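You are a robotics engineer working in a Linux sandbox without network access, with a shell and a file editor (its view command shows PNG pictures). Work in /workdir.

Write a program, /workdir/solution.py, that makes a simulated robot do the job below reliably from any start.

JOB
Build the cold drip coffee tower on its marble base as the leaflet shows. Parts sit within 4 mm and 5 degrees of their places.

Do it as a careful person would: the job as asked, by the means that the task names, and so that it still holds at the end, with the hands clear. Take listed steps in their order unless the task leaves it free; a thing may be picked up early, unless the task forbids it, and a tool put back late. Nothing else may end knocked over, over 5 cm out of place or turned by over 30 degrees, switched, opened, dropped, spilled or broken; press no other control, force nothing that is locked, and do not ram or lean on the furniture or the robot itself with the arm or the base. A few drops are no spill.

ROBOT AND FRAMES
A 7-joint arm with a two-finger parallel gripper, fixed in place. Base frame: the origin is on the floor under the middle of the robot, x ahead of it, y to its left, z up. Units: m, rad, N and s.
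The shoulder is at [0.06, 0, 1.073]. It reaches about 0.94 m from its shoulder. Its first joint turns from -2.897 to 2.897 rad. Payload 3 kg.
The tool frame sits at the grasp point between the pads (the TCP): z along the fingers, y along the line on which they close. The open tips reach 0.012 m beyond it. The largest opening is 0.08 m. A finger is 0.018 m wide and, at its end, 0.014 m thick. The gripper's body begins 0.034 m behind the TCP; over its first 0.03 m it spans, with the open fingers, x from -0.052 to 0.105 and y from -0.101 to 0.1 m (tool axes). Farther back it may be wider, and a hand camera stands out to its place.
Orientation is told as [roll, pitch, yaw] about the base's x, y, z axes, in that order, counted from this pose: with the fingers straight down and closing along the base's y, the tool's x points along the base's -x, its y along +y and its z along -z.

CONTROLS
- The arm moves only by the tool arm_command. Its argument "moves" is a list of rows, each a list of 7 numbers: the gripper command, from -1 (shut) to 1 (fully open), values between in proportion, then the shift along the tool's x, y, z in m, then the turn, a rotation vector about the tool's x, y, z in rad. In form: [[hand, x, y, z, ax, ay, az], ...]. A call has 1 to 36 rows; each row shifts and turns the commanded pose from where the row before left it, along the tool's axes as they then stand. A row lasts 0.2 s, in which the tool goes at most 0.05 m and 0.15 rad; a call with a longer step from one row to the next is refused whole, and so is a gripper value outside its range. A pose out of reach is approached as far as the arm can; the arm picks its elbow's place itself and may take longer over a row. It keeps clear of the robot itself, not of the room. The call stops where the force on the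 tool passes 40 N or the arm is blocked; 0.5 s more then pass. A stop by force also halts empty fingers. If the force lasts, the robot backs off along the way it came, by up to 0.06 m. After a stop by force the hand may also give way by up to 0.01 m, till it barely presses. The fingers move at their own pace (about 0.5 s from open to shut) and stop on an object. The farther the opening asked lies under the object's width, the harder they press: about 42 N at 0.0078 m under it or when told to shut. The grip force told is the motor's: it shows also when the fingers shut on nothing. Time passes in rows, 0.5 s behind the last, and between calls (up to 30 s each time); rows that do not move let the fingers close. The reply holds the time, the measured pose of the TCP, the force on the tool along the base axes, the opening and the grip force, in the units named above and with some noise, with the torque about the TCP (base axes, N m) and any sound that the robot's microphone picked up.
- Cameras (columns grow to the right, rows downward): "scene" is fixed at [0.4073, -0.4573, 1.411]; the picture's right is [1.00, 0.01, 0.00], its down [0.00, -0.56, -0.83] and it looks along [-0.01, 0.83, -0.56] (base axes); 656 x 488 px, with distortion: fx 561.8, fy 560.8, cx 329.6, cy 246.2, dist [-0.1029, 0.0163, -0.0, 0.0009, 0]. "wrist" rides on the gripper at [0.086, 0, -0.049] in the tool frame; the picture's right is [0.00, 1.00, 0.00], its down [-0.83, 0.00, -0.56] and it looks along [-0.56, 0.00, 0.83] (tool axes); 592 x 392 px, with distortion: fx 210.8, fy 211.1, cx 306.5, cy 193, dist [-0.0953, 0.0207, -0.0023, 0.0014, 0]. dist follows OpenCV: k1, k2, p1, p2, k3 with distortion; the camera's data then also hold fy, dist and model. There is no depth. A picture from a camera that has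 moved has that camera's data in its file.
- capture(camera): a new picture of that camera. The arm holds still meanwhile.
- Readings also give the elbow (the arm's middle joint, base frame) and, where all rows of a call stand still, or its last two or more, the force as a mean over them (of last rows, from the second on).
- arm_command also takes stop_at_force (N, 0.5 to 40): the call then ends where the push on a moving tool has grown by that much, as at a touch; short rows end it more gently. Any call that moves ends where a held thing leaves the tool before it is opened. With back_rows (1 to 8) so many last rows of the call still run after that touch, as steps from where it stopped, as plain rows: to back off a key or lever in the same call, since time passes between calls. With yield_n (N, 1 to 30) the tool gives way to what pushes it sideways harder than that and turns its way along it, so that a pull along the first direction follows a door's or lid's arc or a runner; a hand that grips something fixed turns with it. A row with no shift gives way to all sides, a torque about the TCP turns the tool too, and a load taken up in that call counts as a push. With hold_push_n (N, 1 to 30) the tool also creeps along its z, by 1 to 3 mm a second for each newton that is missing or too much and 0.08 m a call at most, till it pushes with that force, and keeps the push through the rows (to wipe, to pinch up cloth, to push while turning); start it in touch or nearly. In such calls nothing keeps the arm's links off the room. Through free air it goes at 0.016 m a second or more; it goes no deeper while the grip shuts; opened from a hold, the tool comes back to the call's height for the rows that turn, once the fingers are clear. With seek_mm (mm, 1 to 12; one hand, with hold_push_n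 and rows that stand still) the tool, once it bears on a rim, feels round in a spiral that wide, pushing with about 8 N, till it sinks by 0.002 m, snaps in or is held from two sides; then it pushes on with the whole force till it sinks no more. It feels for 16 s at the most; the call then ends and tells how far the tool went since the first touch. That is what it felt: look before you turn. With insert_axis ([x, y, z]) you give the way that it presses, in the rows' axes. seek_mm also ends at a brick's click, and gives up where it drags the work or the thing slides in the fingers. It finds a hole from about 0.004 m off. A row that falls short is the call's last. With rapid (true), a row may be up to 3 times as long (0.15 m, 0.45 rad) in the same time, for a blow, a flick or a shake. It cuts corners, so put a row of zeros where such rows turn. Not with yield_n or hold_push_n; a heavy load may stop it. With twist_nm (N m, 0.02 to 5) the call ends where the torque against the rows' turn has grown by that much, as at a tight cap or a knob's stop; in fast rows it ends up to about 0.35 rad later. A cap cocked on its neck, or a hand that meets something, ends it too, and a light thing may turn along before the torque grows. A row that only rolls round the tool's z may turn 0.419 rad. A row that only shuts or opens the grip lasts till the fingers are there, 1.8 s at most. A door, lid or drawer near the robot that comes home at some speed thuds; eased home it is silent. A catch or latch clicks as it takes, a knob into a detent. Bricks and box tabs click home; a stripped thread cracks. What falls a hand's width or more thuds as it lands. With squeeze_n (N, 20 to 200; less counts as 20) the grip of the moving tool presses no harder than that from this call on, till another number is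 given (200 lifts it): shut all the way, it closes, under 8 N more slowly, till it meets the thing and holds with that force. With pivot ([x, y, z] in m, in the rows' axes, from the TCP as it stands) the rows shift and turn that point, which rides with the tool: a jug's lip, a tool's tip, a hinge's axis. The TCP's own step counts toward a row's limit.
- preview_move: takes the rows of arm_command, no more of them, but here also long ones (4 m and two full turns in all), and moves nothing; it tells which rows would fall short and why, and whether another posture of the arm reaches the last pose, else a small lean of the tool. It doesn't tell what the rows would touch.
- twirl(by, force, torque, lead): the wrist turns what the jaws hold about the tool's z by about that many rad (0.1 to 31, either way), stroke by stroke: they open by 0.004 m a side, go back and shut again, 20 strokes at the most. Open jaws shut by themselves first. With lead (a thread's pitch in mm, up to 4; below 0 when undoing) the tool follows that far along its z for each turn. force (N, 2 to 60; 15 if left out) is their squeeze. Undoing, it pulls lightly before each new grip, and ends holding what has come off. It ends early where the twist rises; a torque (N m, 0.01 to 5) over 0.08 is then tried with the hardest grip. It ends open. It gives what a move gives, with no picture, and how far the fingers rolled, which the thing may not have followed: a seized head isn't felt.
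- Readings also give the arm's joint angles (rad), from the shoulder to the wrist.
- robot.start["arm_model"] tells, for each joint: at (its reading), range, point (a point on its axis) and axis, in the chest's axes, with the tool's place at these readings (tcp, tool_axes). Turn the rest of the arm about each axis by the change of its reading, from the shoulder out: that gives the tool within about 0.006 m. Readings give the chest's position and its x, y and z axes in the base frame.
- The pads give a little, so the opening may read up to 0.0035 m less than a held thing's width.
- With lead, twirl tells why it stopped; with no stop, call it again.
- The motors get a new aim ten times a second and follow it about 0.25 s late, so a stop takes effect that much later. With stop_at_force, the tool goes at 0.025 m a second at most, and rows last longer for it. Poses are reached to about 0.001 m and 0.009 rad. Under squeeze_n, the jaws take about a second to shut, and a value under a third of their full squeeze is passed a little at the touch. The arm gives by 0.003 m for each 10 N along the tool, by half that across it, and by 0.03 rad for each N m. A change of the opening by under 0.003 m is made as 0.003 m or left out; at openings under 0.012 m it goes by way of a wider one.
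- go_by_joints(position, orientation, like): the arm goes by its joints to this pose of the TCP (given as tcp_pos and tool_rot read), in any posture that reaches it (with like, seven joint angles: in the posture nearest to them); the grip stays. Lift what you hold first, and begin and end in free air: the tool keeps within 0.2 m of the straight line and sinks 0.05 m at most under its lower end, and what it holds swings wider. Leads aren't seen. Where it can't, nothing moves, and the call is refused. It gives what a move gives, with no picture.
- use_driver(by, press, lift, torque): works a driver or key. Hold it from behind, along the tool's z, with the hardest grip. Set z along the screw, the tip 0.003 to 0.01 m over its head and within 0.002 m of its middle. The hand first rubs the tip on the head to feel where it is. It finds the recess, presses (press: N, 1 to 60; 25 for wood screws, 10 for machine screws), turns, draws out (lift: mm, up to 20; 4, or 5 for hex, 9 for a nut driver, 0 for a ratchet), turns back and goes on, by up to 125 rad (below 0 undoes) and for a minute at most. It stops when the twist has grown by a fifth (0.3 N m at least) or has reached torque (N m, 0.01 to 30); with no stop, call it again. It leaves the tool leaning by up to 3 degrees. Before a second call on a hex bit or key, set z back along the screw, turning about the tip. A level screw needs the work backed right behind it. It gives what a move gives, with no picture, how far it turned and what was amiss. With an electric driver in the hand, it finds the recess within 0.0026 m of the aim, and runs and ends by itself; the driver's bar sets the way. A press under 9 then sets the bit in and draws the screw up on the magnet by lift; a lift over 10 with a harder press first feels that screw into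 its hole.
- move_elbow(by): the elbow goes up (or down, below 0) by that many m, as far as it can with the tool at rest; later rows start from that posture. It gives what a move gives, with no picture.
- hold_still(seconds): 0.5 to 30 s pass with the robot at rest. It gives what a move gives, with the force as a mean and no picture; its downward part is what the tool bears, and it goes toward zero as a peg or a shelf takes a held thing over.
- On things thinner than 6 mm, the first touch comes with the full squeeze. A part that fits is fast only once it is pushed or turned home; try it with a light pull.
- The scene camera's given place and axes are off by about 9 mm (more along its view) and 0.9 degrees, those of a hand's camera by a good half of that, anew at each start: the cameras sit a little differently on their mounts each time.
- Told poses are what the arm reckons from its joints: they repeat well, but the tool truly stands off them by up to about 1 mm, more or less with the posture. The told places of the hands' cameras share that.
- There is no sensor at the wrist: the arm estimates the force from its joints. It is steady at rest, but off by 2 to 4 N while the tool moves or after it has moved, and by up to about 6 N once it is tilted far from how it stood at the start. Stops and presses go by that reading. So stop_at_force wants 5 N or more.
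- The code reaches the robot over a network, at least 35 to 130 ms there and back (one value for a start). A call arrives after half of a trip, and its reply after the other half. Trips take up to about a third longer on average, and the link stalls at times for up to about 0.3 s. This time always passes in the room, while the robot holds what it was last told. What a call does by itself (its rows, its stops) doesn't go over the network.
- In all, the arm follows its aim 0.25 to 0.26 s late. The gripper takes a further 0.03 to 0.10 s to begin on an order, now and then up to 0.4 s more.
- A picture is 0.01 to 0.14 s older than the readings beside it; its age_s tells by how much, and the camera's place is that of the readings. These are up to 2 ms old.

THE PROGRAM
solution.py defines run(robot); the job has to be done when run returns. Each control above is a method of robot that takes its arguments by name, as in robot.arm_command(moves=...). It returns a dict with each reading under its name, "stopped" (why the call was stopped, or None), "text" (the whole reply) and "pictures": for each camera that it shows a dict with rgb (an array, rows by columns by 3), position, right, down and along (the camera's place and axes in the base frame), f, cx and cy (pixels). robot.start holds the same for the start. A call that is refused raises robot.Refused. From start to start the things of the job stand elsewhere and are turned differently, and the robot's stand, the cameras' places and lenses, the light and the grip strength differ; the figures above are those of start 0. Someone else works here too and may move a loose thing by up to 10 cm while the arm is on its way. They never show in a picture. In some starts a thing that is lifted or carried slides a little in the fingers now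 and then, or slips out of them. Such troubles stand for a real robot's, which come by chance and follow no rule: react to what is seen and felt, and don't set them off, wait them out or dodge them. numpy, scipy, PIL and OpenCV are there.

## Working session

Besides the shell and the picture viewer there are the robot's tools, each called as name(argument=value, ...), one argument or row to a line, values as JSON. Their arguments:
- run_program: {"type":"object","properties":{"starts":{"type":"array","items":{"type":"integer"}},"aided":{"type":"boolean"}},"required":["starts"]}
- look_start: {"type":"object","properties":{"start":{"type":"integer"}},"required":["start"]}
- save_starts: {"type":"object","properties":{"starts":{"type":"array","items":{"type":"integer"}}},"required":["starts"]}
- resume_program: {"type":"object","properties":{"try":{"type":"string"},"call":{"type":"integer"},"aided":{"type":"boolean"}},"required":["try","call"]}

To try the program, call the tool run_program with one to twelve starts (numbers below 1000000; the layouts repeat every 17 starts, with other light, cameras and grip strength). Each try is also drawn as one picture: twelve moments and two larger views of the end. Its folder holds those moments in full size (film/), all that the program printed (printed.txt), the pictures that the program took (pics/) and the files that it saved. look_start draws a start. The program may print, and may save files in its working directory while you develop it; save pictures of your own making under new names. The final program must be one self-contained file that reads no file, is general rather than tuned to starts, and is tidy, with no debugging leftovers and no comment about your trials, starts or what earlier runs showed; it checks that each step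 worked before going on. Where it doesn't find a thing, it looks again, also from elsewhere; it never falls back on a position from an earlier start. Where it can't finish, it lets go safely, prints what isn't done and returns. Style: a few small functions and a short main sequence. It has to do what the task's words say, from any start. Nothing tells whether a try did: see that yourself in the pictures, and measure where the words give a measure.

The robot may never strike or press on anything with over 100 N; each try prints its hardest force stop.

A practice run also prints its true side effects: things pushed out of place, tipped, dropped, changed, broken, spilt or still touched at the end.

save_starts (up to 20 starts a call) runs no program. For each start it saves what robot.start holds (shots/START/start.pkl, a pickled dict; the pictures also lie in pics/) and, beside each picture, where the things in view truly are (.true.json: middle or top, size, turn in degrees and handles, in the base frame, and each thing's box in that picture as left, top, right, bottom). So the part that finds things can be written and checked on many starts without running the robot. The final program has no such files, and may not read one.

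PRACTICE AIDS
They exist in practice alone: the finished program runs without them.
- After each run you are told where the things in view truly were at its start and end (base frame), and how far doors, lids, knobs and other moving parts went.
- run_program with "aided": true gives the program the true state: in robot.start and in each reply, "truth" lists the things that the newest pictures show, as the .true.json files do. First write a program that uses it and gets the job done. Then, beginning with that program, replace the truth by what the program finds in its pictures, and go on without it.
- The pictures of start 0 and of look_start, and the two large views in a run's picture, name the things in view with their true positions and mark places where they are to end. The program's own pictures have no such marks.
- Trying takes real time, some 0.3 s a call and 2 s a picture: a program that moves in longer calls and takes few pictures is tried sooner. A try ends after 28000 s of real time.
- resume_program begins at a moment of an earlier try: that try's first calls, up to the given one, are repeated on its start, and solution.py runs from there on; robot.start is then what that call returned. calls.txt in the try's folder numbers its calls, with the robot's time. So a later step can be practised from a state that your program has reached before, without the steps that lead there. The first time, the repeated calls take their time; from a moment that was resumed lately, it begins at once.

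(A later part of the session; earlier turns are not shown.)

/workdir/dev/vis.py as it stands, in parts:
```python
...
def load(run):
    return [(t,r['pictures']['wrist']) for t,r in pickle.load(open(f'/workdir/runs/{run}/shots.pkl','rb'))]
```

```bash
cd /workdir; cat src/e_job.py
```

```text
# ---------------------------------------------------------------- taking stock

class Bench:
    """The arm, and what it has seen of the things on the table."""

    def __init__(self, robot):
        self.arm = Arm(robot)
        self.tower, self.loose, self.fixed, self.spots = [], [], [], []
        self.load = self.origin = None                  # the held part, and where it was taken from
        scene = robot.start["pictures"]["scene"]
        watched = scene["position"] + scene["along"] * (TABLE + 0.02 - scene["position"][2]) / scene["along"][2]
        self.azimuth = heading(watched - SHOULDER)      # of the middle of the work top
        self.table = np.array([[polar(r, self.azimuth + a, TABLE) for a in np.arange(-0.6, 0.6, 0.02)]
                               for r in np.arange(0.42, 0.7, 0.01)])

    @property
    def scene(self):
        return self.tower + self.loose + self.fixed

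    @property
    def parts(self):
        return self.tower + self.loose + ([self.load] if self.load else [])

    @property
    def missing(self):
        return list((Counter(KIT) - Counter(part.shape for part in self.parts)).elements())

    @property
    def steps_left(self):
        return STEPS[max(len(self.tower) - 1, 0):]

    def view_from(self, pose):
        self.arm.go(route(self.arm.pose, pose, round(self.arm.opening, 3), self.scene, self.load))
        return self.arm.look()

    def tour(self, poses):
        """Pictures from these poses, taken with the fingers shut."""
        self.arm.hand = -1.0
        poses = [vantage(pose, self.scene) for pose in poses]
        return [self.view_from(pose) for pose in poses if reachable(pose)]

    def survey(self, turn=0.0):
        """Pictures of the whole work top."""
        side = 1 if wrap(coordinates(self.arm.pose)[1] - self.azimuth) < 0 else -1
        stops = [(0.49, a, -0.3) for a in (-0.75, -0.25, 0.25, 0.75)]
        stops += [(0.66, a, -0.15) for a in (0.7, 0.35, 0, -0.35, -0.7)]
        return self.tour([from_coordinates([r, self.azimuth + side * a - turn / 8, 1.06, turn, lean, 0])
                          for r, a, lean in stops])

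    def look_around(self, place):
        """Pictures of one place from several sides."""
        yaws = heading(place - SHOULDER) + np.array([-1.1, 0, 1.1, 2.2])
        return self.tour([tool_pose([*place[:2], 0.96], yaw, -0.1) for yaw in yaws])

    def chart(self, views):
        return Map(views, polar(0.6, self.azimuth, 0), 0.66, self.table)


def calibrate(bench, views):
    """Finds the base, and from more views of it how the camera sits on the hand."""
    stops = [(0, 1.0, 0, 0), (0, 0.92, 1.3, 0), (0.04, 0.93, 0, -0.35),
             (0, 0.92, 0, 0), (0, 0.92, -1.3, 0), (-0.05, 0.93, 0, 0.25)]
    for _, base in bench.chart(views).guesses(BASE, 1):
        radius, azimuth = coordinates(base.T)[:2]
        more = bench.tour([from_coordinates([radius + out, azimuth, z, turn, lean, 0]) for out, z, turn, lean in stops])
        support = refine([base], views + more, [], leeway(10, 5, 0, 0.1), [0.005] * 3 + [0.012] * 3,
                         (8, 8, 5, 3, 2, 1, 0.7, 0.7))
        D.log("calibrated", support, D.err(base), bench.arm.mount[:3, 3] * 1000)  #D
        if support > 0.35:
            bench.tower = [base]


def update(bench, chart):
    """Follows the base, should it have been shifted, and adds the missing parts that the chart shows."""
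    for _, base in chart.guesses(BASE, 1):
        if apart(base.T, bench.tower[0].T) > 3 * MM:
            shift, moved = inv(bench.tower[0].T) @ base.T, [replace(part) for part in bench.tower]
            nudge(moved, [*shift[:2, 3], 0, 0, 0, wrap(2 * heading(shift[:, 0])) / 2])
            if evidence(moved, chart.views, bench.loose) > 0.3:
                bench.tower = moved
                D.log("tower followed", D.err(moved[0]))  #D
    found = find(chart, bench.missing, bench.parts)
    bench.loose += found
    D.log("found", [(p.shape.name, D.err(p)) for p in found], "missing", [s.name for s in bench.missing])  #D


def search(bench):
    """Looks all over for what is missing, from two sides."""
    for turn in (0.8, -0.8):
        if bench.missing:
            update(bench, bench.chart(bench.survey(turn)))


def take_stock(bench):
    for turn in (0, 0.8, -0.8):
        views = bench.survey(turn)
        calibrate(bench, views)
        if bench.tower:
            break
    else:
        raise Trouble("the base was not found")
    chart = bench.chart(views)
    update(bench, chart)
    search(bench)
    posts = [part for part in bench.loose if part.shape is POST]
    if len(posts) < 2:
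        raise Trouble("the posts were not found")
    rack = rack_under(posts)
    bench.fixed = [rack] + find_cards(chart, rack, bench.parts)
    bench.spots = bare_spots(chart, bench.loose)


# ---------------------------------------------------------------- handling a part

SIDESTEPS = [MM * r * np.array([np.cos(a), np.sin(a), 0]) for r, count in ((0, 2), (1, 4), (2, 6))
             for a in np.arange(count) * 2 * np.pi / count + r]
FILTER_DROP = 11 * MM       # the fingers have no room to take the filter any deeper into the cup


def column(T, top, bottom, step):
    """Poses straight above T, from height top (left out) down to bottom."""
    count = max(int(np.ceil((top - bottom) / step)), 1)
    return [frame(UP * height) @ T for height in np.linspace(top, bottom, count + 1)[1:]]


def check_hold(bench):
    if bench.arm.opening < MM:
        raise Trouble(f"the {bench.load.shape.name} has slipped out of the fingers")


def pick(bench, part, grip):
    arm, rule, views = bench.arm, GRIPS[part.shape], []
    hold = inv(part.T) @ grip
    above = part.shape.height - rule.tips * MM
    arm.hand = rule.opening / 40 - 1
    for height in (0.08, 0.018):
        views.append(bench.view_from(raised(part.T @ hold, above + height)))
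        measure([part], views, bench.parts, leeway(2, 0.7, turn=0.02))
        support = support_in(views[-1], [part], bench.parts)
        D.log(" seen", support, D.err(part))  #D
        if not support > 0.22:
            bench.loose.remove(part)
            raise Trouble(f"the {part.shape.name} is not where it was")
    bench.loose.remove(part)
    arm.settle(raised(part.T @ hold, above + 0.012), np.zeros(3))
    if not arm.lower(column(part.T @ hold, above + 0.012, 0, 6 * MM)):
        raise Trouble(f"something is in the way to the {part.shape.name}")
    arm.grip(0)
    D.log(" width", arm.opening, arm.force)  #D
    if not max(rule.width - 5, 1) < arm.opening / MM < rule.width + 4:
        arm.grip(rule.opening * MM)
        raise Trouble(f"the fingers did not get the {part.shape.name}")
    bench.load, bench.origin = Part(part.shape, inv(arm.pose) @ part.T, held=True), part.T
    arm.rise(0.035)
    check_hold(bench)


def measure_load(bench, view):
    """The held part mostly sits as it was gripped, but it may have slid."""
    check_hold(bench)
    load, slid = bench.load, replace(bench.load)
    before = load.T  #D
    steady = refine([load], [view], [], np.array([0.7 * MM, 0.7 * MM, 0.5 * MM, 0.004, 0.005, 0.01]))
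    moved = measure([slid], [view], [], np.array([3 * MM, 0.7 * MM, 3 * MM, 0.01, 0.06, 0.02]))
    D.log(" held", steady, D.err(load, view.tool), D.change(before, load.T), "|", moved, D.change(before, slid.T))  #D
    if moved > steady + 0.1:
        D.log(" SLID", D.err(slid, view.tool))  #D
        load.T = slid.T


def facing(bench, goal):
    """The turn of the held part on the goal that leaves the hand the most room."""
    pose, room = plan_placing(bench.load, goal, bench.scene)
    D.log(" placing", room * 1000, pose is not None and coordinates(pose)[3:])  #D
    if pose is None:
        raise Trouble(f"there is no room to set the {bench.load.shape.name} down")
    return inv(goal) @ pose @ bench.load.T


def hover(bench, goal, height):
    view = bench.view_from(raised(goal @ inv(bench.load.T), height))
    measure_load(bench, view)
    return view


def sink(bench, goal, depth, hole=None):
    """Lowers the held part onto the goal, which lies depth under the first rim, and returns
    how far above it the part stopped. Under that rim it makes for a second hole, if given."""
    arm, load = bench.arm, bench.load
    pose, top = goal @ inv(load.T), depth + 3 * MM
    bottom = FILTER_DROP if load.shape is FILTER and depth else -6 * MM
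    arm.settle(frame(UP * top) @ pose, load.T[:3, 3])
    shift = np.zeros(3) if hole is None else (hole - goal[:3, 3]) * [1, 1, 0]
    arm.lower([frame(shift * (T[2, 3] - pose[2, 3] < depth - 6 * MM)) @ T for T in column(pose, top, bottom, 2.5 * MM)])
    above = (arm.pose @ load.T)[2, 3] - goal[2, 3]
    D.log(" down", above * 1000, D.err(load, arm.pose), arm.force)  #D
    check_hold(bench)
    return above


def let_go(bench):
    """Opens the fingers and draws them up clear of the part."""
    arm, shape = bench.arm, bench.load.shape
    arm.rise(arm.pose[2, 3] - arm.aim[2, 3])
    arm.grip(GRIPS[shape].release * MM)
    if shape is FILTER and arm.pose[2, 3] > TABLE + 0.1:
        arm.grip(0)
    bench.load = None
    arm.rise(shape.height - GRIPS[shape].tips * MM + 0.015)


def put_down(bench, goal):
    """Stands the held part on the table, or in the rack."""
    goal, shape = goal @ facing(bench, goal), bench.load.shape
    depth = 26 * MM if bench.fixed[0].shape.gap(into(bench.fixed[0].T, goal[:3, 3])) < 0 else 0
    for height in (0.04, 0.015):
        hover(bench, goal, depth + height)
    sink(bench, goal, depth)
    let_go(bench)
    bench.loose.append(Part(shape, goal))


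# ---------------------------------------------------------------- the job

def measure_tower(bench, views, parts=()):
    """Fits the tower as a whole, then these of its parts, which have a little play."""
    measure(bench.tower, views, bench.parts, leeway(1, 0.7, 0, 0.006))
    support = support_in(views[-1], bench.tower, bench.parts)
    D.log(" tower", support, D.err(bench.tower[0]))  #D
    if not support > 0.2:
        raise Trouble("the tower is not where it was")
    for part in parts:
        before = part.T  #D
        refine([part], views, bench.parts, leeway(0.4, 0, 0, 0.005))
        D.log(" under", part.shape.name, D.err(part), D.change(before, part.T))  #D


def set_in(bench, step):
    """Seats the held part in the tower, feeling around if it catches on a rim."""
    tower, depth = bench.tower, step.depth * MM
    spin = facing(bench, seat(step, tower))
    views = [hover(bench, seat(step, tower) @ spin, depth + 0.045)]
    measure_tower(bench, views)
    for sidestep in SIDESTEPS:
        views = [views[0], hover(bench, seat(step, tower) @ spin, depth + 0.009)]
        measure_tower(bench, views, [tower[i] for i in step.on + step.below])
        hole = tower[step.below[0]].T[:3, 3] + sidestep if step.below else None
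        above = sink(bench, frame(sidestep) @ seat(step, tower) @ spin, depth, hole)
        if abs(above) < 3.5 * MM or step.shape is FILTER and above < 2 * FILTER_DROP:
            return let_go(bench)
        bench.arm.rise(depth + 0.009 - above)
    raise Trouble(f"the {step.shape.name} does not go in")


def inspect(bench, step, views):
    """Adds the step's part to the tower if the views show it in its place."""
    part = Part(step.shape, seat(step, bench.tower))
    measure(bench.tower, views, bench.parts + [part], leeway(1, 0.7, 0, 0.006))
    part.T = seat(step, bench.tower)
    support = refine([part], views, bench.parts, leeway(0.6, 0, 0, 0.01))
    D.log(" placed", support, D.err(part), D.change(seat(step, bench.tower), part.T))  #D
    if support > 0.2:
        bench.tower.append(part)
    return support > 0.2


def build(bench, step):
    grip, room, part = choose(step.shape, seat(step, bench.tower), bench.loose, bench.tower + bench.fixed)
    D.log("STEP", len(bench.tower), step.shape.name, room * 1000, grip is not None and coordinates(grip)[3:5])  #D
    if grip is None:
        raise Trouble(f"no {step.shape.name} was found within reach")
    pick(bench, part, grip)
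    set_in(bench, step)
    if not (inspect(bench, step, [bench.view_from(raised(bench.arm.pose, 0.02))])
            or inspect(bench, step, bench.look_around(bench.tower[0].T[:3, 3]))):
        raise Trouble(f"the {step.shape.name} is not seen in its place")


def make_room(bench):
    """Moves aside the parts that the growing tower would put out of the hand's reach."""
    rooms = rehearse(bench.steps_left, bench.tower, bench.loose, bench.fixed)
    D.log("rooms", [(p.shape.name[:3], round(r * 1000)) for p, r in rooms.items()])  #D
    for part in [p for p in rooms if rooms[p] < 3 * MM and p.shape not in (POST, NEEDLE)]:
        others, best, plan = [p for p in bench.loose if p is not part], max(rooms[part], 0), None
        for spot in roomiest(bench.spots, bench.tower + others + bench.fixed, part.shape):
            grip, room = plan_grip(part, spot, bench.scene)
            then = rehearse(bench.steps_left, bench.tower, others + [Part(part.shape, spot)], bench.fixed)
            room = min([room] + [then[p] for p in then if then[p] < rooms.get(p, np.inf) - MM])
            D.log(" spot", spot[:2, 3], room * 1000)  #D
            if room > best + MM * bool(plan):
                best, plan = room, (grip, spot)
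        if plan:
            D.log("STEP", 0, part.shape.name, "ASIDE", best * 1000, coordinates(plan[0])[3:5])  #D
            pick(bench, part, plan[0])
            put_down(bench, plan[1])


def recover(bench):
    """Puts back what is still held and looks around again."""
    arm, here = bench.arm, bench.arm.pose[:3, 3]
    if bench.load:
        arm.grip(0)
        if arm.opening > MM:
            put_down(bench, bench.origin)
    bench.load = None
    arm.rise(0.05)
    update(bench, bench.chart(bench.look_around(here)))
    search(bench)


def assemble(bench):
    """Works through the steps; after a setback it looks around and takes the step again."""
    setbacks = Counter()
    while bench.steps_left:
        try:
            if setbacks:
                recover(bench)
            make_room(bench)
            for step in bench.steps_left:
                build(bench, step)
        except Trouble as trouble:
            D.log("TROUBLE", trouble)  #D
            setbacks[len(bench.tower)] += 1
            if setbacks[len(bench.tower)] > 4:
                raise


def run(robot):
    robot = D.wrap(robot)  #D
    bench = Bench(robot)
    try:
        take_stock(bench)
        assemble(bench)
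    except (Trouble, robot.Refused) as trouble:
        print(f"Not done, because {trouble}: {', '.join(step.shape.name for step in bench.steps_left)}")
    finally:  #D
        D.save()  #D
    bench.arm.rise(0.05)
```

```bash
cd /workdir; ls; ls runs | tail -20; cat dev/dbg.py; cat dev/show.sh dev/brief.sh; cat dev/off.py
```

```text
dev
pics
runs
shots
solution.py
src
start0
tmp
016_start1
016_start2
016_start3
016_start4
017_start34
017_start35
017_start36
017_start37
017_start38
017_start39
017_start40
017_start41
017_start42
017_start43
017_start44
017_start45
018_start51
018_start56
018_start58
018_start61
import numpy as np,pickle,time
NAME={'filter':'disc'}
def fmt(x):
    if isinstance(x,(float,np.floating)): return f'{x:.3g}' if abs(x)<100 else f'{x:.0f}'
    if isinstance(x,np.ndarray): return '['+' '.join(f'{v:.2f}' if abs(v)<10 else f'{v:.1f}' for v in x.ravel())+']'
    if isinstance(x,(list,tuple)): return '('+' '.join(map(fmt,x))+')'
    return str(x)
class Proxy:
    def __init__(s,r,d): s._r=r; s._d=d; s.start=r.start; s.Refused=r.Refused; d.calls.append(('start',{},r.start)); d.truth=r.start.get('truth',[])
    def __getattr__(s,n):
        f=getattr(s._r,n)
        def g(**k):
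            r=f(**k); s._d.calls.append((n,k,r))
            if n=='capture': s._d.truth=r.get('truth',[])
            if r.get('heard'): s._d.log('HEARD',r['heard'])
            return r
        return g
class Dbg:
    def __init__(s): s.calls=[]; s.truth=[]; s.lines=[]; s.notes=[]; s.echo=False; s.store=True; s.hook=None
    def wrap(s,r): s.calls=[]; s.lines=[]; return Proxy(r,s)
    def log(s,*a):
        l=f'{len(s.calls)-1} '+' '.join(map(fmt,a)); s.lines.append(l)
        if s.echo: print(l,flush=True)
    def err(s,p,tool=None):
        T=p.pose(tool); n=NAME.get(p.shape.name,p.shape.name); h=.036 if n=='base' else p.shape.height
        c=T[:3,3]+T[:3,2]*h/2
        L=[t for t in s.truth if t['name'].split()[-1]==n]
        if not L: return '-'
        t=min(L,key=lambda t:np.linalg.norm(c-t['centre']))
        e=(c-t['centre'])*1000; o='<'+' '.join(f'{v:.1f}' for v in e)
        if n in('base','shelf'): o+=f" y{(np.degrees(np.arctan2(T[1,0],T[0,0]))-t['yaw']+90)%180-90:.1f}"
        if t['tilt']: o+=f" T{t['tilt']}"
        return o+'>'
    def change(s,A,B):
        d=np.linalg.inv(A)@B
        return 'd'+fmt((B[:3,3]-A[:3,3])*1000)+f' tilt {np.degrees(np.arccos(min(1,d[2,2]))):.1f}'
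    def step(s,arm,pose,tip):
        t=np.r_[np.zeros(3) if tip is None else tip,1]
        s.log('    .',(arm.pose@t-pose@t)[:3]*1000,arm.trim[:2]*1000,arm.force,f'z={pose[2,3]:.4f}')
    def save(s):
        if s.store:
            open('log.txt','w').write('\n'.join(s.lines)+'\n'); pickle.dump(s.calls,open('calls.pkl','wb'))
D=Dbg()
#!/bin/bash
# show.sh run from to : log without step lines
awk -v a=$2 -v b=$3 '$1>=a && $1<=b' /workdir/runs/$1/log.txt | grep -vE '^[0-9]+ +(\.|touch|under|tower 0|rooms|spot)|as much as was' | cut -c1-170
#!/bin/bash
# events only
for d in "$@"; do echo "== $d"; grep -E 'TROUBLE|SLID|stopped|HEARD|missing \([a-z]|miss [0-9][0-9]|ASIDE|followed' /workdir/runs/$d/log.txt | sed 's/found (.*) missing/missing/' | cut -c1-190; done
import sys,pickle,glob,time,json
sys.path.insert(0,'/workdir/dev')
import numpy as np
from dbg import D
np.set_printoptions(precision=4,suppress=True,linewidth=200)
for f in sorted(glob.glob('/workdir/src/[a-z]_*.py')): exec(compile(open(f).read(),f,'exec'))
from data import survey_run,truth
from core import sheet
NAMES={'base':BASE,'post':POST,'shelf':SHELF,'finial':FINIAL,'carafe':CARAFE,'cup':CUP,'disc':FILTER,'dish':DISH,'bowl':BOWL,'needle':NEEDLE,'lid':LID,'block':RACK}
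RM=Rotation.from_matrix(np.array([[0,1,0],[-.827,0,-.5622],[-.5622,0,.827]]).T).as_matrix()
def mkviews(shots,opening=None):
    mount=frame(CAMERA,RM); out=[]
    for t,r in shots:
        p=r['pictures']['wrist']; R=Rotation.from_matrix(np.c_[p['right'],p['down'],p['along']]).as_matrix()
        tool=frame(np.array(p['position'])+[0,0,.0017],R)@inv(frame(CAMERA,RM))
        w=r['state']['gripper_width'] if 'state' in r else (opening or 0.08)
        v=View(p,tool,w,mount); v.raw=p['rgb']; v.tag=t; out.append(v)
    return out
def tparts(things): return [Part(NAMES[t['name'].split()[-1]],upright([*t['centre'][:2],t['foot_top_z'][0]],np.radians(t['yaw']))) for t in things if t['name'].split()[-1] in NAMES]
def true_parts(i): return tparts([t for L in truth(i%17).values() for t in L])
def overlay(part,view,scene=(),k=4,pad=15,gamma=1):
    T=part.pose(view.tool); E=part.shape.outline(into(T,view.camera[:3,3])); P=out_of(T,E[:,:3]); uv=view.project(P)
    ok=view.shows(uv)&~hidden(P,view,{part,*scene}); h,w=view.raw.shape[:2]
    lo=np.clip(uv.min(0)-pad,0,[w-20,h-20]).astype(int); hi=np.maximum((uv.max(0)+pad).astype(int),lo+20)
    im=cv2.resize(np.ascontiguousarray(view.raw[lo[1]:hi[1],lo[0]:hi[0],::-1]),None,fx=k,fy=k,interpolation=cv2.INTER_CUBIC)
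    im=(255*(im/255.)**gamma).astype(np.uint8)
    for p in ((uv-lo+.5)*k-.5)[ok]: cv2.circle(im,(int(p[0]*16),int(p[1]*16)),16,(255,0,255),-1,cv2.LINE_AA,4)
    return im
def load_run(name,nmax=999):
    import os
    d=glob.glob(f'/workdir/runs/{name}')+glob.glob(f'/workdir/runs/{name}_*'); d=d[0]; C=pickle.load(open(d+'/calls.pkl','rb'))
    class R: start=C[0][2]
    job=Bench(R); arm=job.arm; job.dir=d
    def views(n=999):
        V={}
        for i,(nm,k,r) in enumerate(C[1:],1):
            if nm=='capture' and 'wrist' in r['pictures']:
                if len(V)>=n: break
                v=View(r['pictures']['wrist'],arm.pose,arm.opening,arm.mount); v.raw=r['pictures']['wrist']['rgb']; v.truth=r.get('truth',[]); v.i=i; V[i]=v
            elif 'tcp_pos' in r: arm.read(r)
        return V
    if os.path.exists(d+'/mount.npy'): arm.mount[:]=np.load(d+'/mount.npy')
    else:
        L=list(views(15).values()); base=job.chart(L[:9]).guesses(BASE,1)[0][1]
        refine([base],L[:15],[],leeway(10,5,0,.1),[.005]*3+[.012]*3,(8,8,5,3,2,1,.7,.7)); np.save(d+'/mount.npy',arm.mount)
    return job,views(nmax),C
def near(view,shape,p=None):
    P=[q for q in tparts(view.truth) if q.shape is shape]
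    return min(P,key=lambda q:norm(q.T[:3,3]+UP*shape.height/2-(view.tool[:3,3] if p is None else p)))
def episodes(name):
    """(shape, pick views, grip tool pose, held views, placed view) from the log"""
    job,V,C=load_run(name); d=job.dir; out=[]; byname={s.name:s for s in KIT}
    for l in open(d+'/log.txt'):
        w=l.split()
        if len(w)<2 or not w[0].isdigit(): continue
        i=int(w[0])
        if w[1]=='STEP': out.append(dict(shape=byname[w[3]],seen=[],held=[],placed=[],grip=None,n=int(w[2])))
        elif w[1] in('seen','held','placed') and out and i in V and V[i] not in out[-1][w[1]]: out[-1][w[1]].append(V[i])
        elif w[1]=='width' and out: job.arm.read(C[i][2]); out[-1]['grip']=job.arm.pose; out[-1]['width']=job.arm.opening
    return job,out
def standing(e,z_fixed=True):
    p=near(e['seen'][-1],e['shape']); sc=[q for q in tparts(e['seen'][-1].truth) if apart(q.T,p.T)>.001 and q.shape in KIT]
    refine([p],e['seen'],sc,leeway(1,0 if z_fixed else 1,0,.01)); return p
```

```bash
cd /workdir; ls runs/018_start51; grep -n "" runs/018_start51/printed.txt | tail -150 | cut -c1-210
```

```text
calls.pkl
calls.txt
film
film.png
log.txt
pics
printed.txt
solution.py
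1:Not done, because the arm did not get where it was sent: post, shelf, cup, filter, dish, post, post, shelf, finial, finial, bowl, needle, lid
```

```bash
cd /workdir; awk '$1>=300 && $1<=345' runs/018_start51/log.txt | cut -c1-170; echo ...; awk '$1>=490' runs/018_start51/log.txt | cut -c1-220
```

```text
301  placed 0.639 <-0.3 0.7 -0.1> d[-0.17 0.02 0.00] tilt 0.0
301 STEP 3 post 11.7 [-0.74 0.60]
303  seen 0.55 <-1.0 0.4 0.2>
305  seen 0.52 <-1.6 0.7 0.5>
306     . [0.23 0.53 0.55] [0.00 0.00] [-0.10 0.60 -1.00] z=0.9055
307     . [0.03 0.33 0.15] [-0.19 -0.42] [-0.10 0.30 -1.00] z=0.9055
308     . [0.23 0.43 0.25] [-0.21 -0.69] [0.00 0.00 -1.90] z=0.9055
309     . [-0.37 -0.27 -0.25] [-0.40 -1.03] [-0.50 0.50 -2.60] z=0.9055
310     . [0.63 -0.27 0.55] [-0.10 -0.82] [0.90 0.20 -2.10] z=0.9055
311     . [-0.07 0.53 -0.25] [-0.61 -0.60] [-0.90 0.50 -1.00] z=0.9055
312     . [0.83 -0.47 0.53] [-0.56 -1.02] [-1.80 1.20 -0.70] z=0.9002
313     . [0.43 -0.07 0.42] [-0.56 -1.02] [-1.80 0.20 -0.50] z=0.8949
314     . [-0.17 -0.57 0.00] [-0.56 -1.02] [0.10 -0.30 -0.20] z=0.8896
315     . [-0.37 -0.57 0.29] [-0.56 -1.02] [0.50 -0.80 0.50] z=0.8843
316     . [-0.37 -0.47 -0.53] [-0.56 -1.02] [1.20 -0.60 -0.10] z=0.8790
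317     . [-0.27 -0.17 0.06] [-0.56 -1.02] [1.00 0.20 -0.90] z=0.8737
318     . [-0.47 -0.07 -0.15] [-0.56 -1.02] [0.40 -0.50 -0.40] z=0.8685
319  width 0.0252 [0.40 -0.50 -0.30]
320  placing 23.5 [0.10 0.60 0.01]
322  held 0.683 <-0.9 -0.9 0.9> d[-1.24 0.59 0.26] tilt 0.3 | 0.662 d[-1.71 0.67 2.06] tilt 1.0
322  tower 0.509 <0.5 -0.3 -0.4 y-0.3>
324  held 0.637 <-1.0 -1.1 0.8> d[-0.07 0.03 0.19] tilt 0.0 | 0.647 d[-0.08 0.02 0.54] tilt 0.0
324  tower 0.465 <0.5 -0.5 -0.3 y-0.4>
324  under base <0.5 -0.6 -0.3 y-0.4> d[0.01 -0.10 0.00] tilt 0.0
325     . [1.15 1.28 0.25] [0.00 0.00] [-1.20 -0.30 -1.30] z=0.8981
326     . [-0.65 0.38 -0.25] [-0.92 -1.02] [-2.00 0.40 -1.50] z=0.8981
327     . [0.35 -0.32 0.05] [-0.41 -1.32] [-1.30 0.90 -1.00] z=0.8981
328     . [0.25 0.08 0.45] [-0.69 -1.07] [-3.00 1.30 -1.10] z=0.8981
329     . [0.14 -0.51 -0.12] [-0.69 -1.07] [-2.40 1.20 -1.80] z=0.8957
330     . [0.14 -0.31 -0.09] [-0.69 -1.07] [-3.20 1.10 -2.00] z=0.8934
331     . [0.14 -0.51 -0.26] [-0.69 -1.07] [-0.60 1.60 -1.20] z=0.8911
332     . [0.24 -0.51 -0.22] [-0.69 -1.07] [-1.90 2.60 -1.30] z=0.8887
333     . [0.14 -0.41 -0.49] [-0.69 -1.07] [-1.80 2.20 -1.90] z=0.8864
334     . [0.04 -0.71 -0.16] [-0.69 -1.07] [-1.20 2.30 -1.90] z=0.8841
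335     . [0.24 -0.81 0.18] [-0.69 -1.07] [-1.00 0.60 -1.70] z=0.8817
336     . [0.14 -1.61 0.41] [-0.69 -1.07] [-1.60 1.60 -2.30] z=0.8794
337     . [0.24 -1.81 1.74] [-0.69 -1.07] [-0.70 3.70 -2.60] z=0.8771
338     . [0.24 -1.81 4.08] [-0.69 -1.07] [-1.20 3.30 -1.70] z=0.8747
338  down 9.75 <-2.0 -3.6 -24.6> [-1.20 3.30 -1.70]
340 miss 4.77 0.00699 [0.50 0.77 0.90 0.11 0.60 -0.00] [0.50 0.77 0.91 0.11 0.60 0.00]
342  held 0.648 <-0.2 -0.8 0.4 T1> d[-0.46 0.66 0.41] tilt 0.3 | 0.655 d[-0.61 0.71 0.83] tilt 0.4
342  tower 0.501 <0.4 -0.5 -0.2 y-0.4>
342  under base <0.4 -0.5 -0.2 y-0.4> d[0.01 -0.04 0.00] tilt 0.0
343     . [0.22 1.16 -0.48] [0.00 0.00] [-0.60 0.30 -0.90] z=0.8983
344     . [0.42 -0.44 0.52] [-0.17 -0.93] [-1.10 0.80 -1.10] z=0.8983
345     . [0.08 -0.17 0.02] [-0.50 -0.58] [-0.70 1.00 -0.90] z=0.8983
...
490     . [-0.12 -0.82 0.37] [-1.47 -0.12] [-0.70 0.00 0.30] z=0.8950
491     . [-0.32 -0.72 -0.09] [-1.47 -0.12] [0.00 0.70 -0.90] z=0.8927
492     . [-0.12 -0.62 0.04] [-1.47 -0.12] [0.00 0.90 -1.10] z=0.8904
493     . [-0.22 -0.62 0.17] [-1.47 -0.12] [-1.10 1.60 -1.40] z=0.8880
494     . [0.08 -1.12 0.51] [-1.47 -0.12] [-1.50 1.90 -1.30] z=0.8857
495     . [0.48 -1.12 1.14] [-1.47 -0.12] [-1.70 3.70 -1.80] z=0.8834
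496     . [0.18 -2.22 1.57] [-1.47 -0.12] [-1.70 4.20 -0.10] z=0.8810
497     . [0.18 -2.22 3.91] [-1.47 -0.12] [-1.80 4.10 -0.30] z=0.8787
497  down 11.9 <-0.8 0.0 -23.4> [-1.80 4.10 -0.30]
498 TROUBLE the post does not go in
499  placing 12.6 [-0.70 0.56 -0.02]
500 miss 279 0.9 [0.78 0.56 0.94 -0.70 0.56 -0.02] [0.55 0.73 1.03 0.01 0.58 -0.00]
500 TROUBLE the arm did not get where it was sent
501  placing 12.6 [-0.70 0.56 -0.02]
502 miss 277 0.892 [0.78 0.56 0.94 -0.70 0.56 -0.02] [0.55 0.72 1.03 0.01 0.58 -0.00]
502 TROUBLE the arm did not get where it was sent
503  placing 12.6 [-0.70 0.56 -0.02]
504 miss 274 0.882 [0.78 0.56 0.94 -0.70 0.56 -0.02] [0.55 0.72 1.03 0.00 0.59 0.00]
504 TROUBLE the arm did not get where it was sent
505  placing 12.6 [-0.70 0.56 -0.02]
506 miss 272 0.874 [0.78 0.56 0.94 -0.70 0.56 -0.02] [0.55 0.72 1.03 -0.00 0.58 0.00]
506 TROUBLE the arm did not get where it was sent
```

```bash
cd /workdir; cat > tmp/q.py <<'E'
import pickle,numpy as np
np.set_printoptions(precision=3,suppress=True,linewidth=200)
C=pickle.load(open('runs/018_start51/calls.pkl','rb'))
print(C[0][2].keys())
for j in C[0][2]['arm_model']['joints'] if 'joints' in C[0][2]['arm_model'] else [C[0][2]['arm_model']]: print(j)
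for i in [333,334,335,336,337,338,339,497,498,499,500]:
    n,k,r=C[i]
    print(i,n,len(k.get('moves',[])),{a:b for a,b in k.items() if a!='moves'},r['text'][:700].replace('\n',' | '))
E
timeout 120 python3 tmp/q.py
```

```text
dict_keys(['stopped', 'text', 'clock', 'tcp_pos', 'tool_rot', 'contact_force', 'ft_torque', 'gripper_width', 'grip_force', 'joint angles', 'elbow', 'chest position', 'chest axes', 'truth', 'pictures', 'arm_model'])
{'at': [0.42062, -0.44593, 0.02827, 2.6981, 0.01553, 0.8889, 0.43616], 'range': [[-2.86234, 2.86234], [-1.72788, 1.72788], [-2.86234, 2.86234], [0.10472, 3.03687], [-2.86234, 2.86234], [-0.57596, 3.12414], [-3.64774, 2.07694]], 'point': [[0.06, 0.0, 0.0], [0.06, 0.0, 0.0], [-0.0644, -0.0556, 0.2851], [0.0026, -0.0231, 0.3207], [0.3194, 0.126, 0.1428], [0.3194, 0.126, 0.1428], [0.3992, 0.1632, 0.0359]], 'axis': [[0.0, 0.0, 1.0], [-0.4083, 0.9129, 0.0], [-0.3937, -0.1761, 0.9022], [-0.4313, 0.9021, -0.0122], [0.7039, 0.3281, -0.6299], [-0.4225, 0.9064, -0.0001], [0.0004, 0.0001, -1.0]], 'slides': [False, False, False, False, False, False, False], 'tcp': [0.3993, 0.1632, -0.0641], 'tool_axes': [[-1.0, -0.0001, -0.0004], [-0.0001, 1.0, 0.0001], [0.0004, 0.0001, -1.0]]}
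333 arm_command 1 {'squeeze_n': 30, 'stop_at_force': 8} clock: 451.3 | tcp_pos: [0.4195, 0.3494, 0.8859] | tool_rot: [0.004, -0.604, 0.873] | contact_force: [-1.8, 2.2, -1.9] | ft_torque: [-0.13, -0.38, -0.07] | gripper_width: 0.0252 | grip_force: 25.9 | joint angles: [2.857, -0.585, -1.895, 2.578, 0.99, -0.557, -1.225] | elbow: [0.2701, 0.02, 1.3219] | joints allow a turn about the tool's z of: [3.316, -2.443] | chest position: [0.0001, -0.0001, 1.0729] | chest axes: [[1.0, 0.0, 0.0], [0.0, 1.0, 0.0], [0.0, 0.0, 1.0]]
334 arm_command 1 {'squeeze_n': 30, 'stop_at_force': 8} clock: 452.1 | tcp_pos: [0.4194, 0.3491, 0.8839] | tool_rot: [0.004, -0.604, 0.873] | contact_force: [-1.2, 2.3, -1.9] | ft_torque: [-0.14, -0.34, -0.05] | gripper_width: 0.0252 | grip_force: 25.4 | joint angles: [2.857, -0.604, -1.895, 2.574, 0.99, -0.572, -1.237] | elbow: [0.2749, 0.019, 1.318] | joints allow a turn about the tool's z of: [3.316, -2.443] | chest position: [0.0001, -0.0001, 1.0729] | chest axes: [[1.0, 0.0, 0.0], [0.0, 1.0, 0.0], [0.0, 0.0, 1.0]]
335 arm_command 1 {'squeeze_n': 30, 'stop_at_force': 8} clock: 452.9 | tcp_pos: [0.4196, 0.349, 0.8819] | tool_rot: [0.003, -0.606, 0.881] | contact_force: [-1.0, 0.6, -1.7] | ft_torque: [0.05, -0.19, 0.21] | gripper_width: 0.0252 | grip_force: 25.5 | joint angles: [2.854, -0.613, -1.897, 2.578, 0.976, -0.574, -1.239] | elbow: [0.2772, 0.017, 1.316] | joints allow a turn about the tool's z of: [3.316, -2.269] | chest position: [0.0001, -0.0001, 1.0729] | chest axes: [[1.0, 0.0, 0.0], [0.0, 1.0, 0.0], [0.0, 0.0, 1.0]]
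336 arm_command 1 {'squeeze_n': 30, 'stop_at_force': 8} clock: 454.0 | tcp_pos: [0.4195, 0.3482, 0.8798] | tool_rot: [0.005, -0.606, 0.88] | contact_force: [-1.6, 1.6, -2.3] | ft_torque: [0.08, -0.33, 0.02] | gripper_width: 0.0252 | grip_force: 25.3 | joint angles: [2.85, -0.623, -1.901, 2.58, 0.963, -0.579, -1.236] | elbow: [0.2799, 0.0159, 1.314] | joints allow a turn about the tool's z of: [0.0, 0.0] | chest position: [0.0001, 0.0, 1.0729] | chest axes: [[1.0, 0.0, 0.0], [0.0, 1.0, -0.0001], [0.0, 0.0001, 1.0]]
337 arm_command 1 {'squeeze_n': 30, 'stop_at_force': 8} clock: 454.8 | tcp_pos: [0.4196, 0.348, 0.8788] | tool_rot: [0.009, -0.6, 0.879] | contact_force: [-0.7, 3.7, -2.6] | ft_torque: [0.09, -0.28, 0.02] | gripper_width: 0.0252 | grip_force: 25.9 | joint angles: [2.855, -0.62, -1.904, 2.578, 0.97, -0.572, -1.239] | elbow: [0.279, 0.0171, 1.3139] | joints allow a turn about the tool's z of: [0.0, 0.0] | chest position: [0.0001, 0.0, 1.0729] | chest axes: [[1.0, 0.0, 0.0], [0.0, 1.0, -0.0001], [0.0, 0.0001, 1.0]]
338 arm_command 1 {'squeeze_n': 30, 'stop_at_force': 8} clock: 455.6 | tcp_pos: [0.4196, 0.348, 0.8788] | tool_rot: [0.007, -0.6, 0.879] | contact_force: [-1.2, 3.3, -1.7] | ft_torque: [0.05, -0.26, 0.01] | gripper_width: 0.0252 | grip_force: 25.5 | joint angles: [2.855, -0.62, -1.904, 2.576, 0.97, -0.574, -1.239] | elbow: [0.279, 0.0171, 1.3139] | out of reach, approached as far as the arm can: row 1 (row 1: joint 1, 6 at its end (1 is at the shoulder); short by 0.004 m and 0.0 rad) | joints allow a turn about the tool's z of: [3.316, -2.443] | chest position: [0.0001, -0.0001, 1.0729] | chest axes: [[1.0, 0.0, 0.0], [0.0, 1.0, 0.0], [0.0, 0.0, 1.0]]
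339 arm_command 1 {'squeeze_n': 30, 'stop_at_force': 16} clock: 457.3 | tcp_pos: [0.4196, 0.3475, 0.903] | tool_rot: [0.005, -0.595, 0.88] | contact_force: [-0.8, 0.4, -2.9] | ft_torque: [0.16, -0.3, -0.04] | gripper_width: 0.0252 | grip_force: 25.7 | joint angles: [2.812, -0.485, -1.843, 2.576, 1.079, -0.464, -1.262] | elbow: [0.2439, 0.021, 1.3419] | joints allow a turn about the tool's z of: [3.491, -2.618] | chest position: [0.0002, -0.0001, 1.0729] | chest axes: [[1.0, 0.0, -0.0001], [0.0, 1.0, 0.0], [0.0001, 0.0, 1.0]]
497 arm_command 1 {'squeeze_n': 30, 'stop_at_force': 8} clock: 611.5 | tcp_pos: [0.4206, 0.3492, 0.8826] | tool_rot: [-0.011, -0.569, 0.906] | contact_force: [-1.8, 4.1, -0.3] | ft_torque: [-0.09, 0.01, 0.0] | gripper_width: 0.0248 | grip_force: 23.9 | joint angles: [2.848, -0.651, -1.862, 2.517, 1.148, -0.583, -1.438] | elbow: [0.2839, 0.015, 1.3099] | out of reach, approached as far as the arm can: row 1 (row 1: joint 1, 6 at its end (1 is at the shoulder); short by 0.004 m and 0.0 rad) | joints allow a turn about the tool's z of: [3.491, -2.094] | chest position: [0.0001, -0.0001, 1.0729] | chest axes: [[1.0, 0.0, 0.0], [0.0, 1.0, 0.0], [0.0, 0.0, 1.0]]
498 arm_command 1 {'squeeze_n': 30, 'stop_at_force': 16} clock: 613.0 | tcp_pos: [0.4211, 0.3493, 0.9054] | tool_rot: [-0.012, -0.567, 0.908] | contact_force: [-0.3, 0.3, -2.6] | ft_torque: [0.2, -0.32, -0.06] | gripper_width: 0.0248 | grip_force: 24.2 | joint angles: [2.847, -0.468, -1.854, 2.517, 1.262, -0.435, -1.443] | elbow: [0.239, 0.0281, 1.345] | joints allow a turn about the tool's z of: [3.665, -2.269] | chest position: [0.0001, -0.0001, 1.0729] | chest axes: [[1.0, 0.0, 0.0], [0.0, 1.0, 0.0], [0.0, 0.0, 1.0]]
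499 arm_command 3 {'squeeze_n': 30} clock: 614.3 | tcp_pos: [0.4211, 0.3493, 0.9053] | tool_rot: [-0.012, -0.567, 0.908] | contact_force: [-0.3, 0.2, -2.6] | mean force: [-0.3, 0.2, -2.61] | ft_torque: [0.2, -0.32, -0.05] | gripper_width: 0.0248 | grip_force: 23.9 | joint angles: [2.847, -0.468, -1.854, 2.517, 1.262, -0.436, -1.443] | elbow: [0.239, 0.0281, 1.345] | joints allow a turn about the tool's z of: [3.665, -2.269] | chest position: [0.0001, -0.0001, 1.0729] | chest axes: [[1.0, 0.0, 0.0], [0.0, 1.0, 0.0], [0.0, 0.0, 1.0]]
500 arm_command 16 {'squeeze_n': 30} clock: 616.3 | tcp_pos: [0.4676, 0.3634, 1.031] | tool_rot: [0.0, -0.578, 0.743] | contact_force: [-1.0, 1.7, -1.5] | ft_torque: [-0.07, -0.29, -0.11] | gripper_width: 0.0248 | grip_force: 23.6 | joint angles: [2.852, -0.354, -1.868, 2.005, 2.323, -0.567, -2.416] | elbow: [0.209, 0.0381, 1.3611] | out of reach, approached as far as the arm can: row 5 (row 5: joint 1, 6 at its end (1 is at the shoulder); short by 0.028 m and 0.105 rad) | joints allow a turn about the tool's z of: [4.363, -1.222] | chest position: [0.0, -0.0001, 1.0729] | chest axes: [[1.0, 0.0, 0.0001], [0.0, 1.0, 0.0], [-0.0001, 0.0, 1.0]]
```

```bash
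cd /workdir; cat > tmp/q.py <<'E'
import pickle,numpy as np,sys,glob,os
np.set_printoptions(precision=2,suppress=True,linewidth=200)
for d in sys.argv[1:]:
    C=pickle.load(open(f'runs/{d}/calls.pkl','rb'))
    print(d)
    last=None
    for i,(n,k,r) in enumerate(C):
        if 'joint angles' in r and (n=='start' or len(k.get('moves',[]))>6):
            q=np.array(r['joint angles']); p=np.array(r['tcp_pos']); az=np.arctan2(p[1],p[0]-.06); e=np.array(r['elbow']); 
            side=-(e[0]-.06)*np.sin(az)+e[1]*np.cos(az)
            print(i,q,f"r {np.hypot(p[0]-.06,p[1]):.2f} az {az:.2f} z {p[2]:.2f} turn {r['tool_rot'][2]-az:.2f} lean {-r['tool_rot'][1]:.2f} elbow side {side:.3f}", 'SHORT' if 'out of reach' in r['text'] else '')
E
timeout 120 python3 tmp/q.py 018_start51 | head -60
```

```text
018_start51
0 [ 0.42 -0.45  0.03  2.7   0.02  0.89  0.44] r 0.38 az 0.45 z 1.01 turn -0.45 lean -0.00 elbow side 0.004 
1 [ 0.35  0.02 -0.13  2.04  0.    1.39 -0.  ] r 0.49 az 0.21 z 1.06 turn 0.00 lean -0.30 elbow side 0.000 
3 [ 0.58  0.02  0.13  2.03 -0.01  1.4   0.  ] r 0.49 az 0.72 z 1.06 turn 0.00 lean -0.30 elbow side -0.001 
5 [ 0.82  0.02  0.39  2.03 -0.01  1.4   0.01] r 0.49 az 1.22 z 1.06 turn -0.00 lean -0.30 elbow side -0.003 
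7 [ 1.06  0.02  0.66  2.03 -0.01  1.39  0.01] r 0.49 az 1.72 z 1.06 turn -0.01 lean -0.30 elbow side -0.004 
9 [ 1.24  0.52  0.56  1.42 -0.25  1.43  0.14] r 0.66 az 1.66 z 1.06 turn 0.00 lean -0.15 elbow side -0.051 
11 [ 0.99  0.49  0.43  1.44 -0.19  1.41  0.11] r 0.66 az 1.32 z 1.06 turn -0.00 lean -0.15 elbow side -0.037 
13 [ 0.74  0.47  0.29  1.44 -0.13  1.41  0.07] r 0.66 az 0.97 z 1.06 turn 0.00 lean -0.15 elbow side -0.025 
15 [ 0.5   0.46  0.15  1.43 -0.07  1.4   0.04] r 0.66 az 0.61 z 1.06 turn 0.00 lean -0.15 elbow side -0.013 
17 [ 0.26  0.46  0.01  1.44 -0.    1.4  -0.  ] r 0.66 az 0.26 z 1.06 turn 0.00 lean -0.15 elbow side -0.001 
19 [ 0.56  0.14  0.29  2.09 -0.05  0.92  0.04] r 0.57 az 0.85 z 1.00 turn -0.00 lean -0.00 elbow side -0.012 
21 [ 0.53  0.28  0.33  2.15 -0.13  0.74 -1.21] r 0.57 az 0.85 z 0.92 turn 1.30 lean -0.00 elbow side -0.026 
23 [ 0.73  0.54  0.15  1.63 -0.08  1.32  0.05] r 0.61 az 0.85 z 0.93 turn -0.00 lean -0.35 elbow side -0.017 
25 [ 0.69  0.27  0.17  2.14 -0.06  0.74  0.04] r 0.57 az 0.85 z 0.92 turn -0.00 lean -0.00 elbow side -0.013 
27 [ 0.83  0.26  0.02  2.15 -0.    0.73  1.3 ] r 0.57 az 0.85 z 0.92 turn -1.30 lean -0.00 elbow side -0.002 
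29 [ 0.71  0.06  0.14  2.5  -0.03  0.33  0.02] r 0.52 az 0.85 z 0.93 turn -0.00 lean 0.25 elbow side -0.003 
31 [ 0.8   0.85  0.22  1.28 -0.19  1.03 -0.84] r 0.75 az 0.95 z 0.88 turn 0.94 lean 0.00 elbow side -0.026 
47 [ 0.74  0.73 -0.01  1.65 -0.    0.75  0.13] r 0.69 az 0.74 z 0.82 turn -0.13 lean 0.01 elbow side 0.001 
58 [ 1.01  0.55  0.17  1.72 -0.12  0.89  0.02] r 0.67 az 1.16 z 0.91 turn 0.06 lean 0.00 elbow side -0.021 
71 [ 0.81  0.31  0.06  2.14 -0.03  0.69 -0.08] r 0.57 az 0.87 z 0.90 turn 0.10 lean -0.00 elbow side -0.006 
190 [ 0.91  0.62  0.27  1.8  -0.23  0.68  0.11] r 0.67 az 1.16 z 0.86 turn 0.03 lean 0.07 elbow side -0.041 
205 [0.76 0.23 0.09 2.06 0.09 0.9  1.02] r 0.57 az 0.87 z 0.96 turn -1.10 lean -0.10 elbow side -0.009 
207 [ 0.68  0.26  0.2   2.02 -0.06  0.97  0.04] r 0.57 az 0.87 z 0.96 turn -0.00 lean -0.10 elbow side -0.014 
209 [ 0.59  0.24  0.31  2.06 -0.2   0.91 -0.95] r 0.57 az 0.87 z 0.96 turn 1.10 lean -0.10 elbow side -0.018 
211 [ 0.46  0.21  0.43  2.15 -0.24  0.76 -2.01] r 0.57 az 0.87 z 0.96 turn 2.20 lean -0.10 elbow side -0.023 
213 [ 0.97  0.55  0.22  1.71 -0.15  0.89  0.04] r 0.67 az 1.16 z 0.91 turn 0.04 lean -0.00 elbow side -0.027 
218 [1.06 0.51 0.1  1.64 0.04 1.04 1.06] r 0.67 az 1.16 z 0.96 turn -1.10 lean -0.10 elbow side -0.015 
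220 [ 0.98  0.55  0.22  1.57 -0.12  1.13  0.07] r 0.67 az 1.16 z 0.96 turn -0.00 lean -0.10 elbow side -0.024 
222 [ 0.87  0.54  0.38  1.62 -0.31  1.08 -0.9 ] r 0.67 az 1.16 z 0.96 turn 1.10 lean -0.10 elbow side -0.037 
224 [ 0.69  0.52  0.56  1.74 -0.44  0.94 -1.92] r 0.67 az 1.16 z 0.96 turn -4.08 lean -0.10 elbow side -0.060 
226 [ 0.97  0.44  0.27  1.91 -0.16  0.81  0.08] r 0.63 az 1.22 z 0.91 turn 0.03 lean 0.00 elbow side -0.029 
241 [ 0.75  0.31  0.12  2.14 -0.06  0.69 -0.06] r 0.57 az 0.87 z 0.90 turn 0.10 lean 0.00 elbow side -0.012 
259 [ 0.94  0.67 -0.34  1.54 -0.43  0.6   1.19] r 0.78 az 0.62 z 0.97 turn -0.78 lean 0.60 elbow side 0.055 
276 [ 1.21  0.34 -0.29  2.12 -0.89  0.29  1.41] r 0.64 az 0.94 z 0.94 turn -0.59 lean 0.60 elbow side 0.025 
302 [ 0.84  0.69 -0.3   1.5  -0.43  0.6   1.15] r 0.79 az 0.56 z 0.97 turn -0.75 lean 0.60 elbow side 0.050 
321 [ 2.61 -0.12 -1.79  2.71  0.29 -0.21 -0.4 ] r 0.50 az 0.77 z 0.94 turn 0.10 lean 0.60 elbow side -0.034 
500 [ 2.85 -0.35 -1.87  2.    2.32 -0.57 -2.42] r 0.55 az 0.73 z 1.03 turn 0.01 lean 0.58 elbow side -0.071 SHORT
502 [ 2.86 -0.36 -1.88  2.    2.32 -0.57 -2.4 ] r 0.55 az 0.72 z 1.03 turn 0.01 lean 0.58 elbow side -0.072 SHORT
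504 [ 2.86 -0.35 -1.89  2.    2.31 -0.56 -2.39] r 0.55 az 0.72 z 1.03 turn 0.00 lean 0.59 elbow side -0.069 SHORT
506 [ 2.87 -0.35 -1.89  2.    2.3  -0.56 -2.38] r 0.55 az 0.72 z 1.03 turn -0.00 lean 0.58 elbow side -0.069 SHORT
```

```bash
cd /workdir; cat > tmp/q2.py <<'E'
import pickle,numpy as np,sys,glob,os
np.set_printoptions(precision=2,suppress=True,linewidth=200)
for f in sorted(glob.glob('runs/01[4-8]*/calls.pkl')):
    C=pickle.load(open(f,'rb'))
    Q=[];S=[];sh=0
    for i,(n,k,r) in enumerate(C):
        if 'joint angles' in r:
            q=np.array(r['joint angles']); p=np.array(r['tcp_pos']); az=np.arctan2(p[1],p[0]-.06); e=np.array(r['elbow']); 
            Q.append(np.r_[q[0]-az,q[1:]]); S.append(-(e[0]-.06)*np.sin(az)+e[1]*np.cos(az)); sh+='out of reach' in r['text']
    Q=np.array(Q); print(f.split('/')[1],len(C),'min',Q.min(0),'max',Q.max(0),f'side {min(S):.2f} {max(S):.2f} short',sh,flush=True)
    del C
E
timeout 500 python3 tmp/q2.py
```

```text
014_start13 160 min [-0.23 -0.07  0.03  1.73 -0.06  0.57 -1.  ] max [-0.03  0.19  0.24  2.1   0.    1.29  1.07] side -0.01 0.00 short 0
015_start13 182 min [-0.42 -0.07 -0.69  0.94 -0.16 -0.08 -1.55] max [0.73 1.03 0.43 2.4  0.7  1.61 1.19] side -0.08 0.10 short 0
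015_start14 584 min [-0.67 -0.44 -0.17  0.85 -0.4   0.01 -1.61] max [0.19 1.19 0.67 2.86 0.78 1.57 1.29] side -0.06 0.03 short 0
016_start1 592 min [-0.94 -0.3  -0.35  1.42 -0.55  0.11 -2.03] max [0.36 0.86 1.   2.71 1.28 1.43 1.51] side -0.09 0.07 short 0
016_start2 233 min [-0.77 -0.56 -0.6   1.42 -0.54  0.3  -1.95] max [0.56 0.61 0.84 2.85 0.21 1.43 1.31] side -0.09 0.02 short 0
016_start3 626 min [-0.4  -0.31 -1.5   1.16 -0.51 -0.23 -1.41] max [1.47 1.08 0.41 2.89 1.24 1.49 1.49] side -0.08 0.19 short 0
016_start4 734 min [-0.17 -0.7  -1.49  1.43 -0.35 -0.   -1.8 ] max [1.21 0.73 0.17 2.97 0.98 1.49 1.5 ] side -0.16 0.09 short 0
017_start34 31 min [-0.73 -0.39 -0.04  1.42 -0.31  0.33 -1.16] max [0.04 0.55 0.73 2.67 0.01 1.44 1.33] side -0.06 0.00 short 0
017_start35 31 min [-0.16 -0.01 -0.46  1.43 -0.07  0.33 -1.31] max [0.46 0.55 0.16 2.5  0.2  1.42 1.49] side -0.01 0.04 short 0
017_start36 31 min [-0.44 -0.2  -0.35  1.43 -0.16  0.3  -1.29] max [0.34 0.48 0.44 2.65 0.09 1.41 1.27] side -0.03 0.02 short 0
017_start37 31 min [-0.46 -0.33 -0.21  1.42 -0.2   0.31 -1.29] max [0.2  0.5  0.46 2.62 0.15 1.43 1.44] side -0.04 0.04 short 0
017_start38 29 min [-0.41 -0.48 -0.35  1.43 -0.17  0.59 -1.29] max [0.34 0.48 0.41 2.74 0.09 1.41 1.24] side -0.03 0.02 short 0
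017_start39 31 min [-0.73 -0.54 -0.03  1.42 -0.33  0.33 -1.16] max [0.03 0.56 0.74 2.62 0.   1.44 1.33] side -0.06 0.00 short 0
017_start40 31 min [-0.19 -0.19 -0.59  1.38 -0.03  0.38 -1.35] max [0.56 0.71 0.19 2.35 0.34 1.44 1.08] side -0.01 0.06 short 0
017_start41 31 min [-0.86 -0.02  0.03  1.43 -0.35  0.35 -1.11] max [-0.03  0.61  0.87  2.45  0.    1.45  1.36] side -0.07 0.00 short 0
017_start42 31 min [-0.75 -0.37 -0.26  1.16 -0.16  0.41 -1.2 ] max [0.2  0.81 0.75 2.58 0.33 1.51 1.55] side -0.03 0.08 short 0
017_start43 31 min [-0.36 -0.08 -0.3   1.38 -0.14  0.38 -1.23] max [0.3  0.69 0.36 2.35 0.12 1.42 1.54] side -0.03 0.02 short 0
017_start44 31 min [-0.69 -0.5  -0.34  1.43 -0.23  0.28 -1.3 ] max [0.29 0.48 0.67 2.84 0.36 1.41 1.49] side -0.03 0.10 short 0
017_start45 31 min [-0.81 -0.08 -0.11  1.43 -0.21  0.31 -1.25] max [0.09 0.5  0.8  2.58 0.06 1.42 1.95] side -0.04 0.02 short 0
018_start51 507 min [-0.65 -0.65 -1.91  1.24 -1.   -0.58 -2.42] max [2.15 1.02 0.66 2.71 2.32 1.43 1.59] side -0.14 0.06 short 9
018_start56 73 min [-0.44 -0.31 -0.49  0.95 -0.18  0.33 -2.17] max [0.33 0.88 0.44 2.54 0.73 1.47 1.26] side -0.04 0.03 short 0
018_start58 642 min [-0.35 -0.3  -0.33  0.87 -0.27 -0.05 -1.77] max [0.36 1.17 0.35 2.92 0.91 1.42 1.5 ] side -0.04 0.04 short 0
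018_start61 630 min [-0.5  -1.5  -2.12  1.43 -2.11  0.07 -2.05] max [2.06 1.   0.49 2.88 1.63 1.64 2.07] side -0.32 0.17 short 0
```

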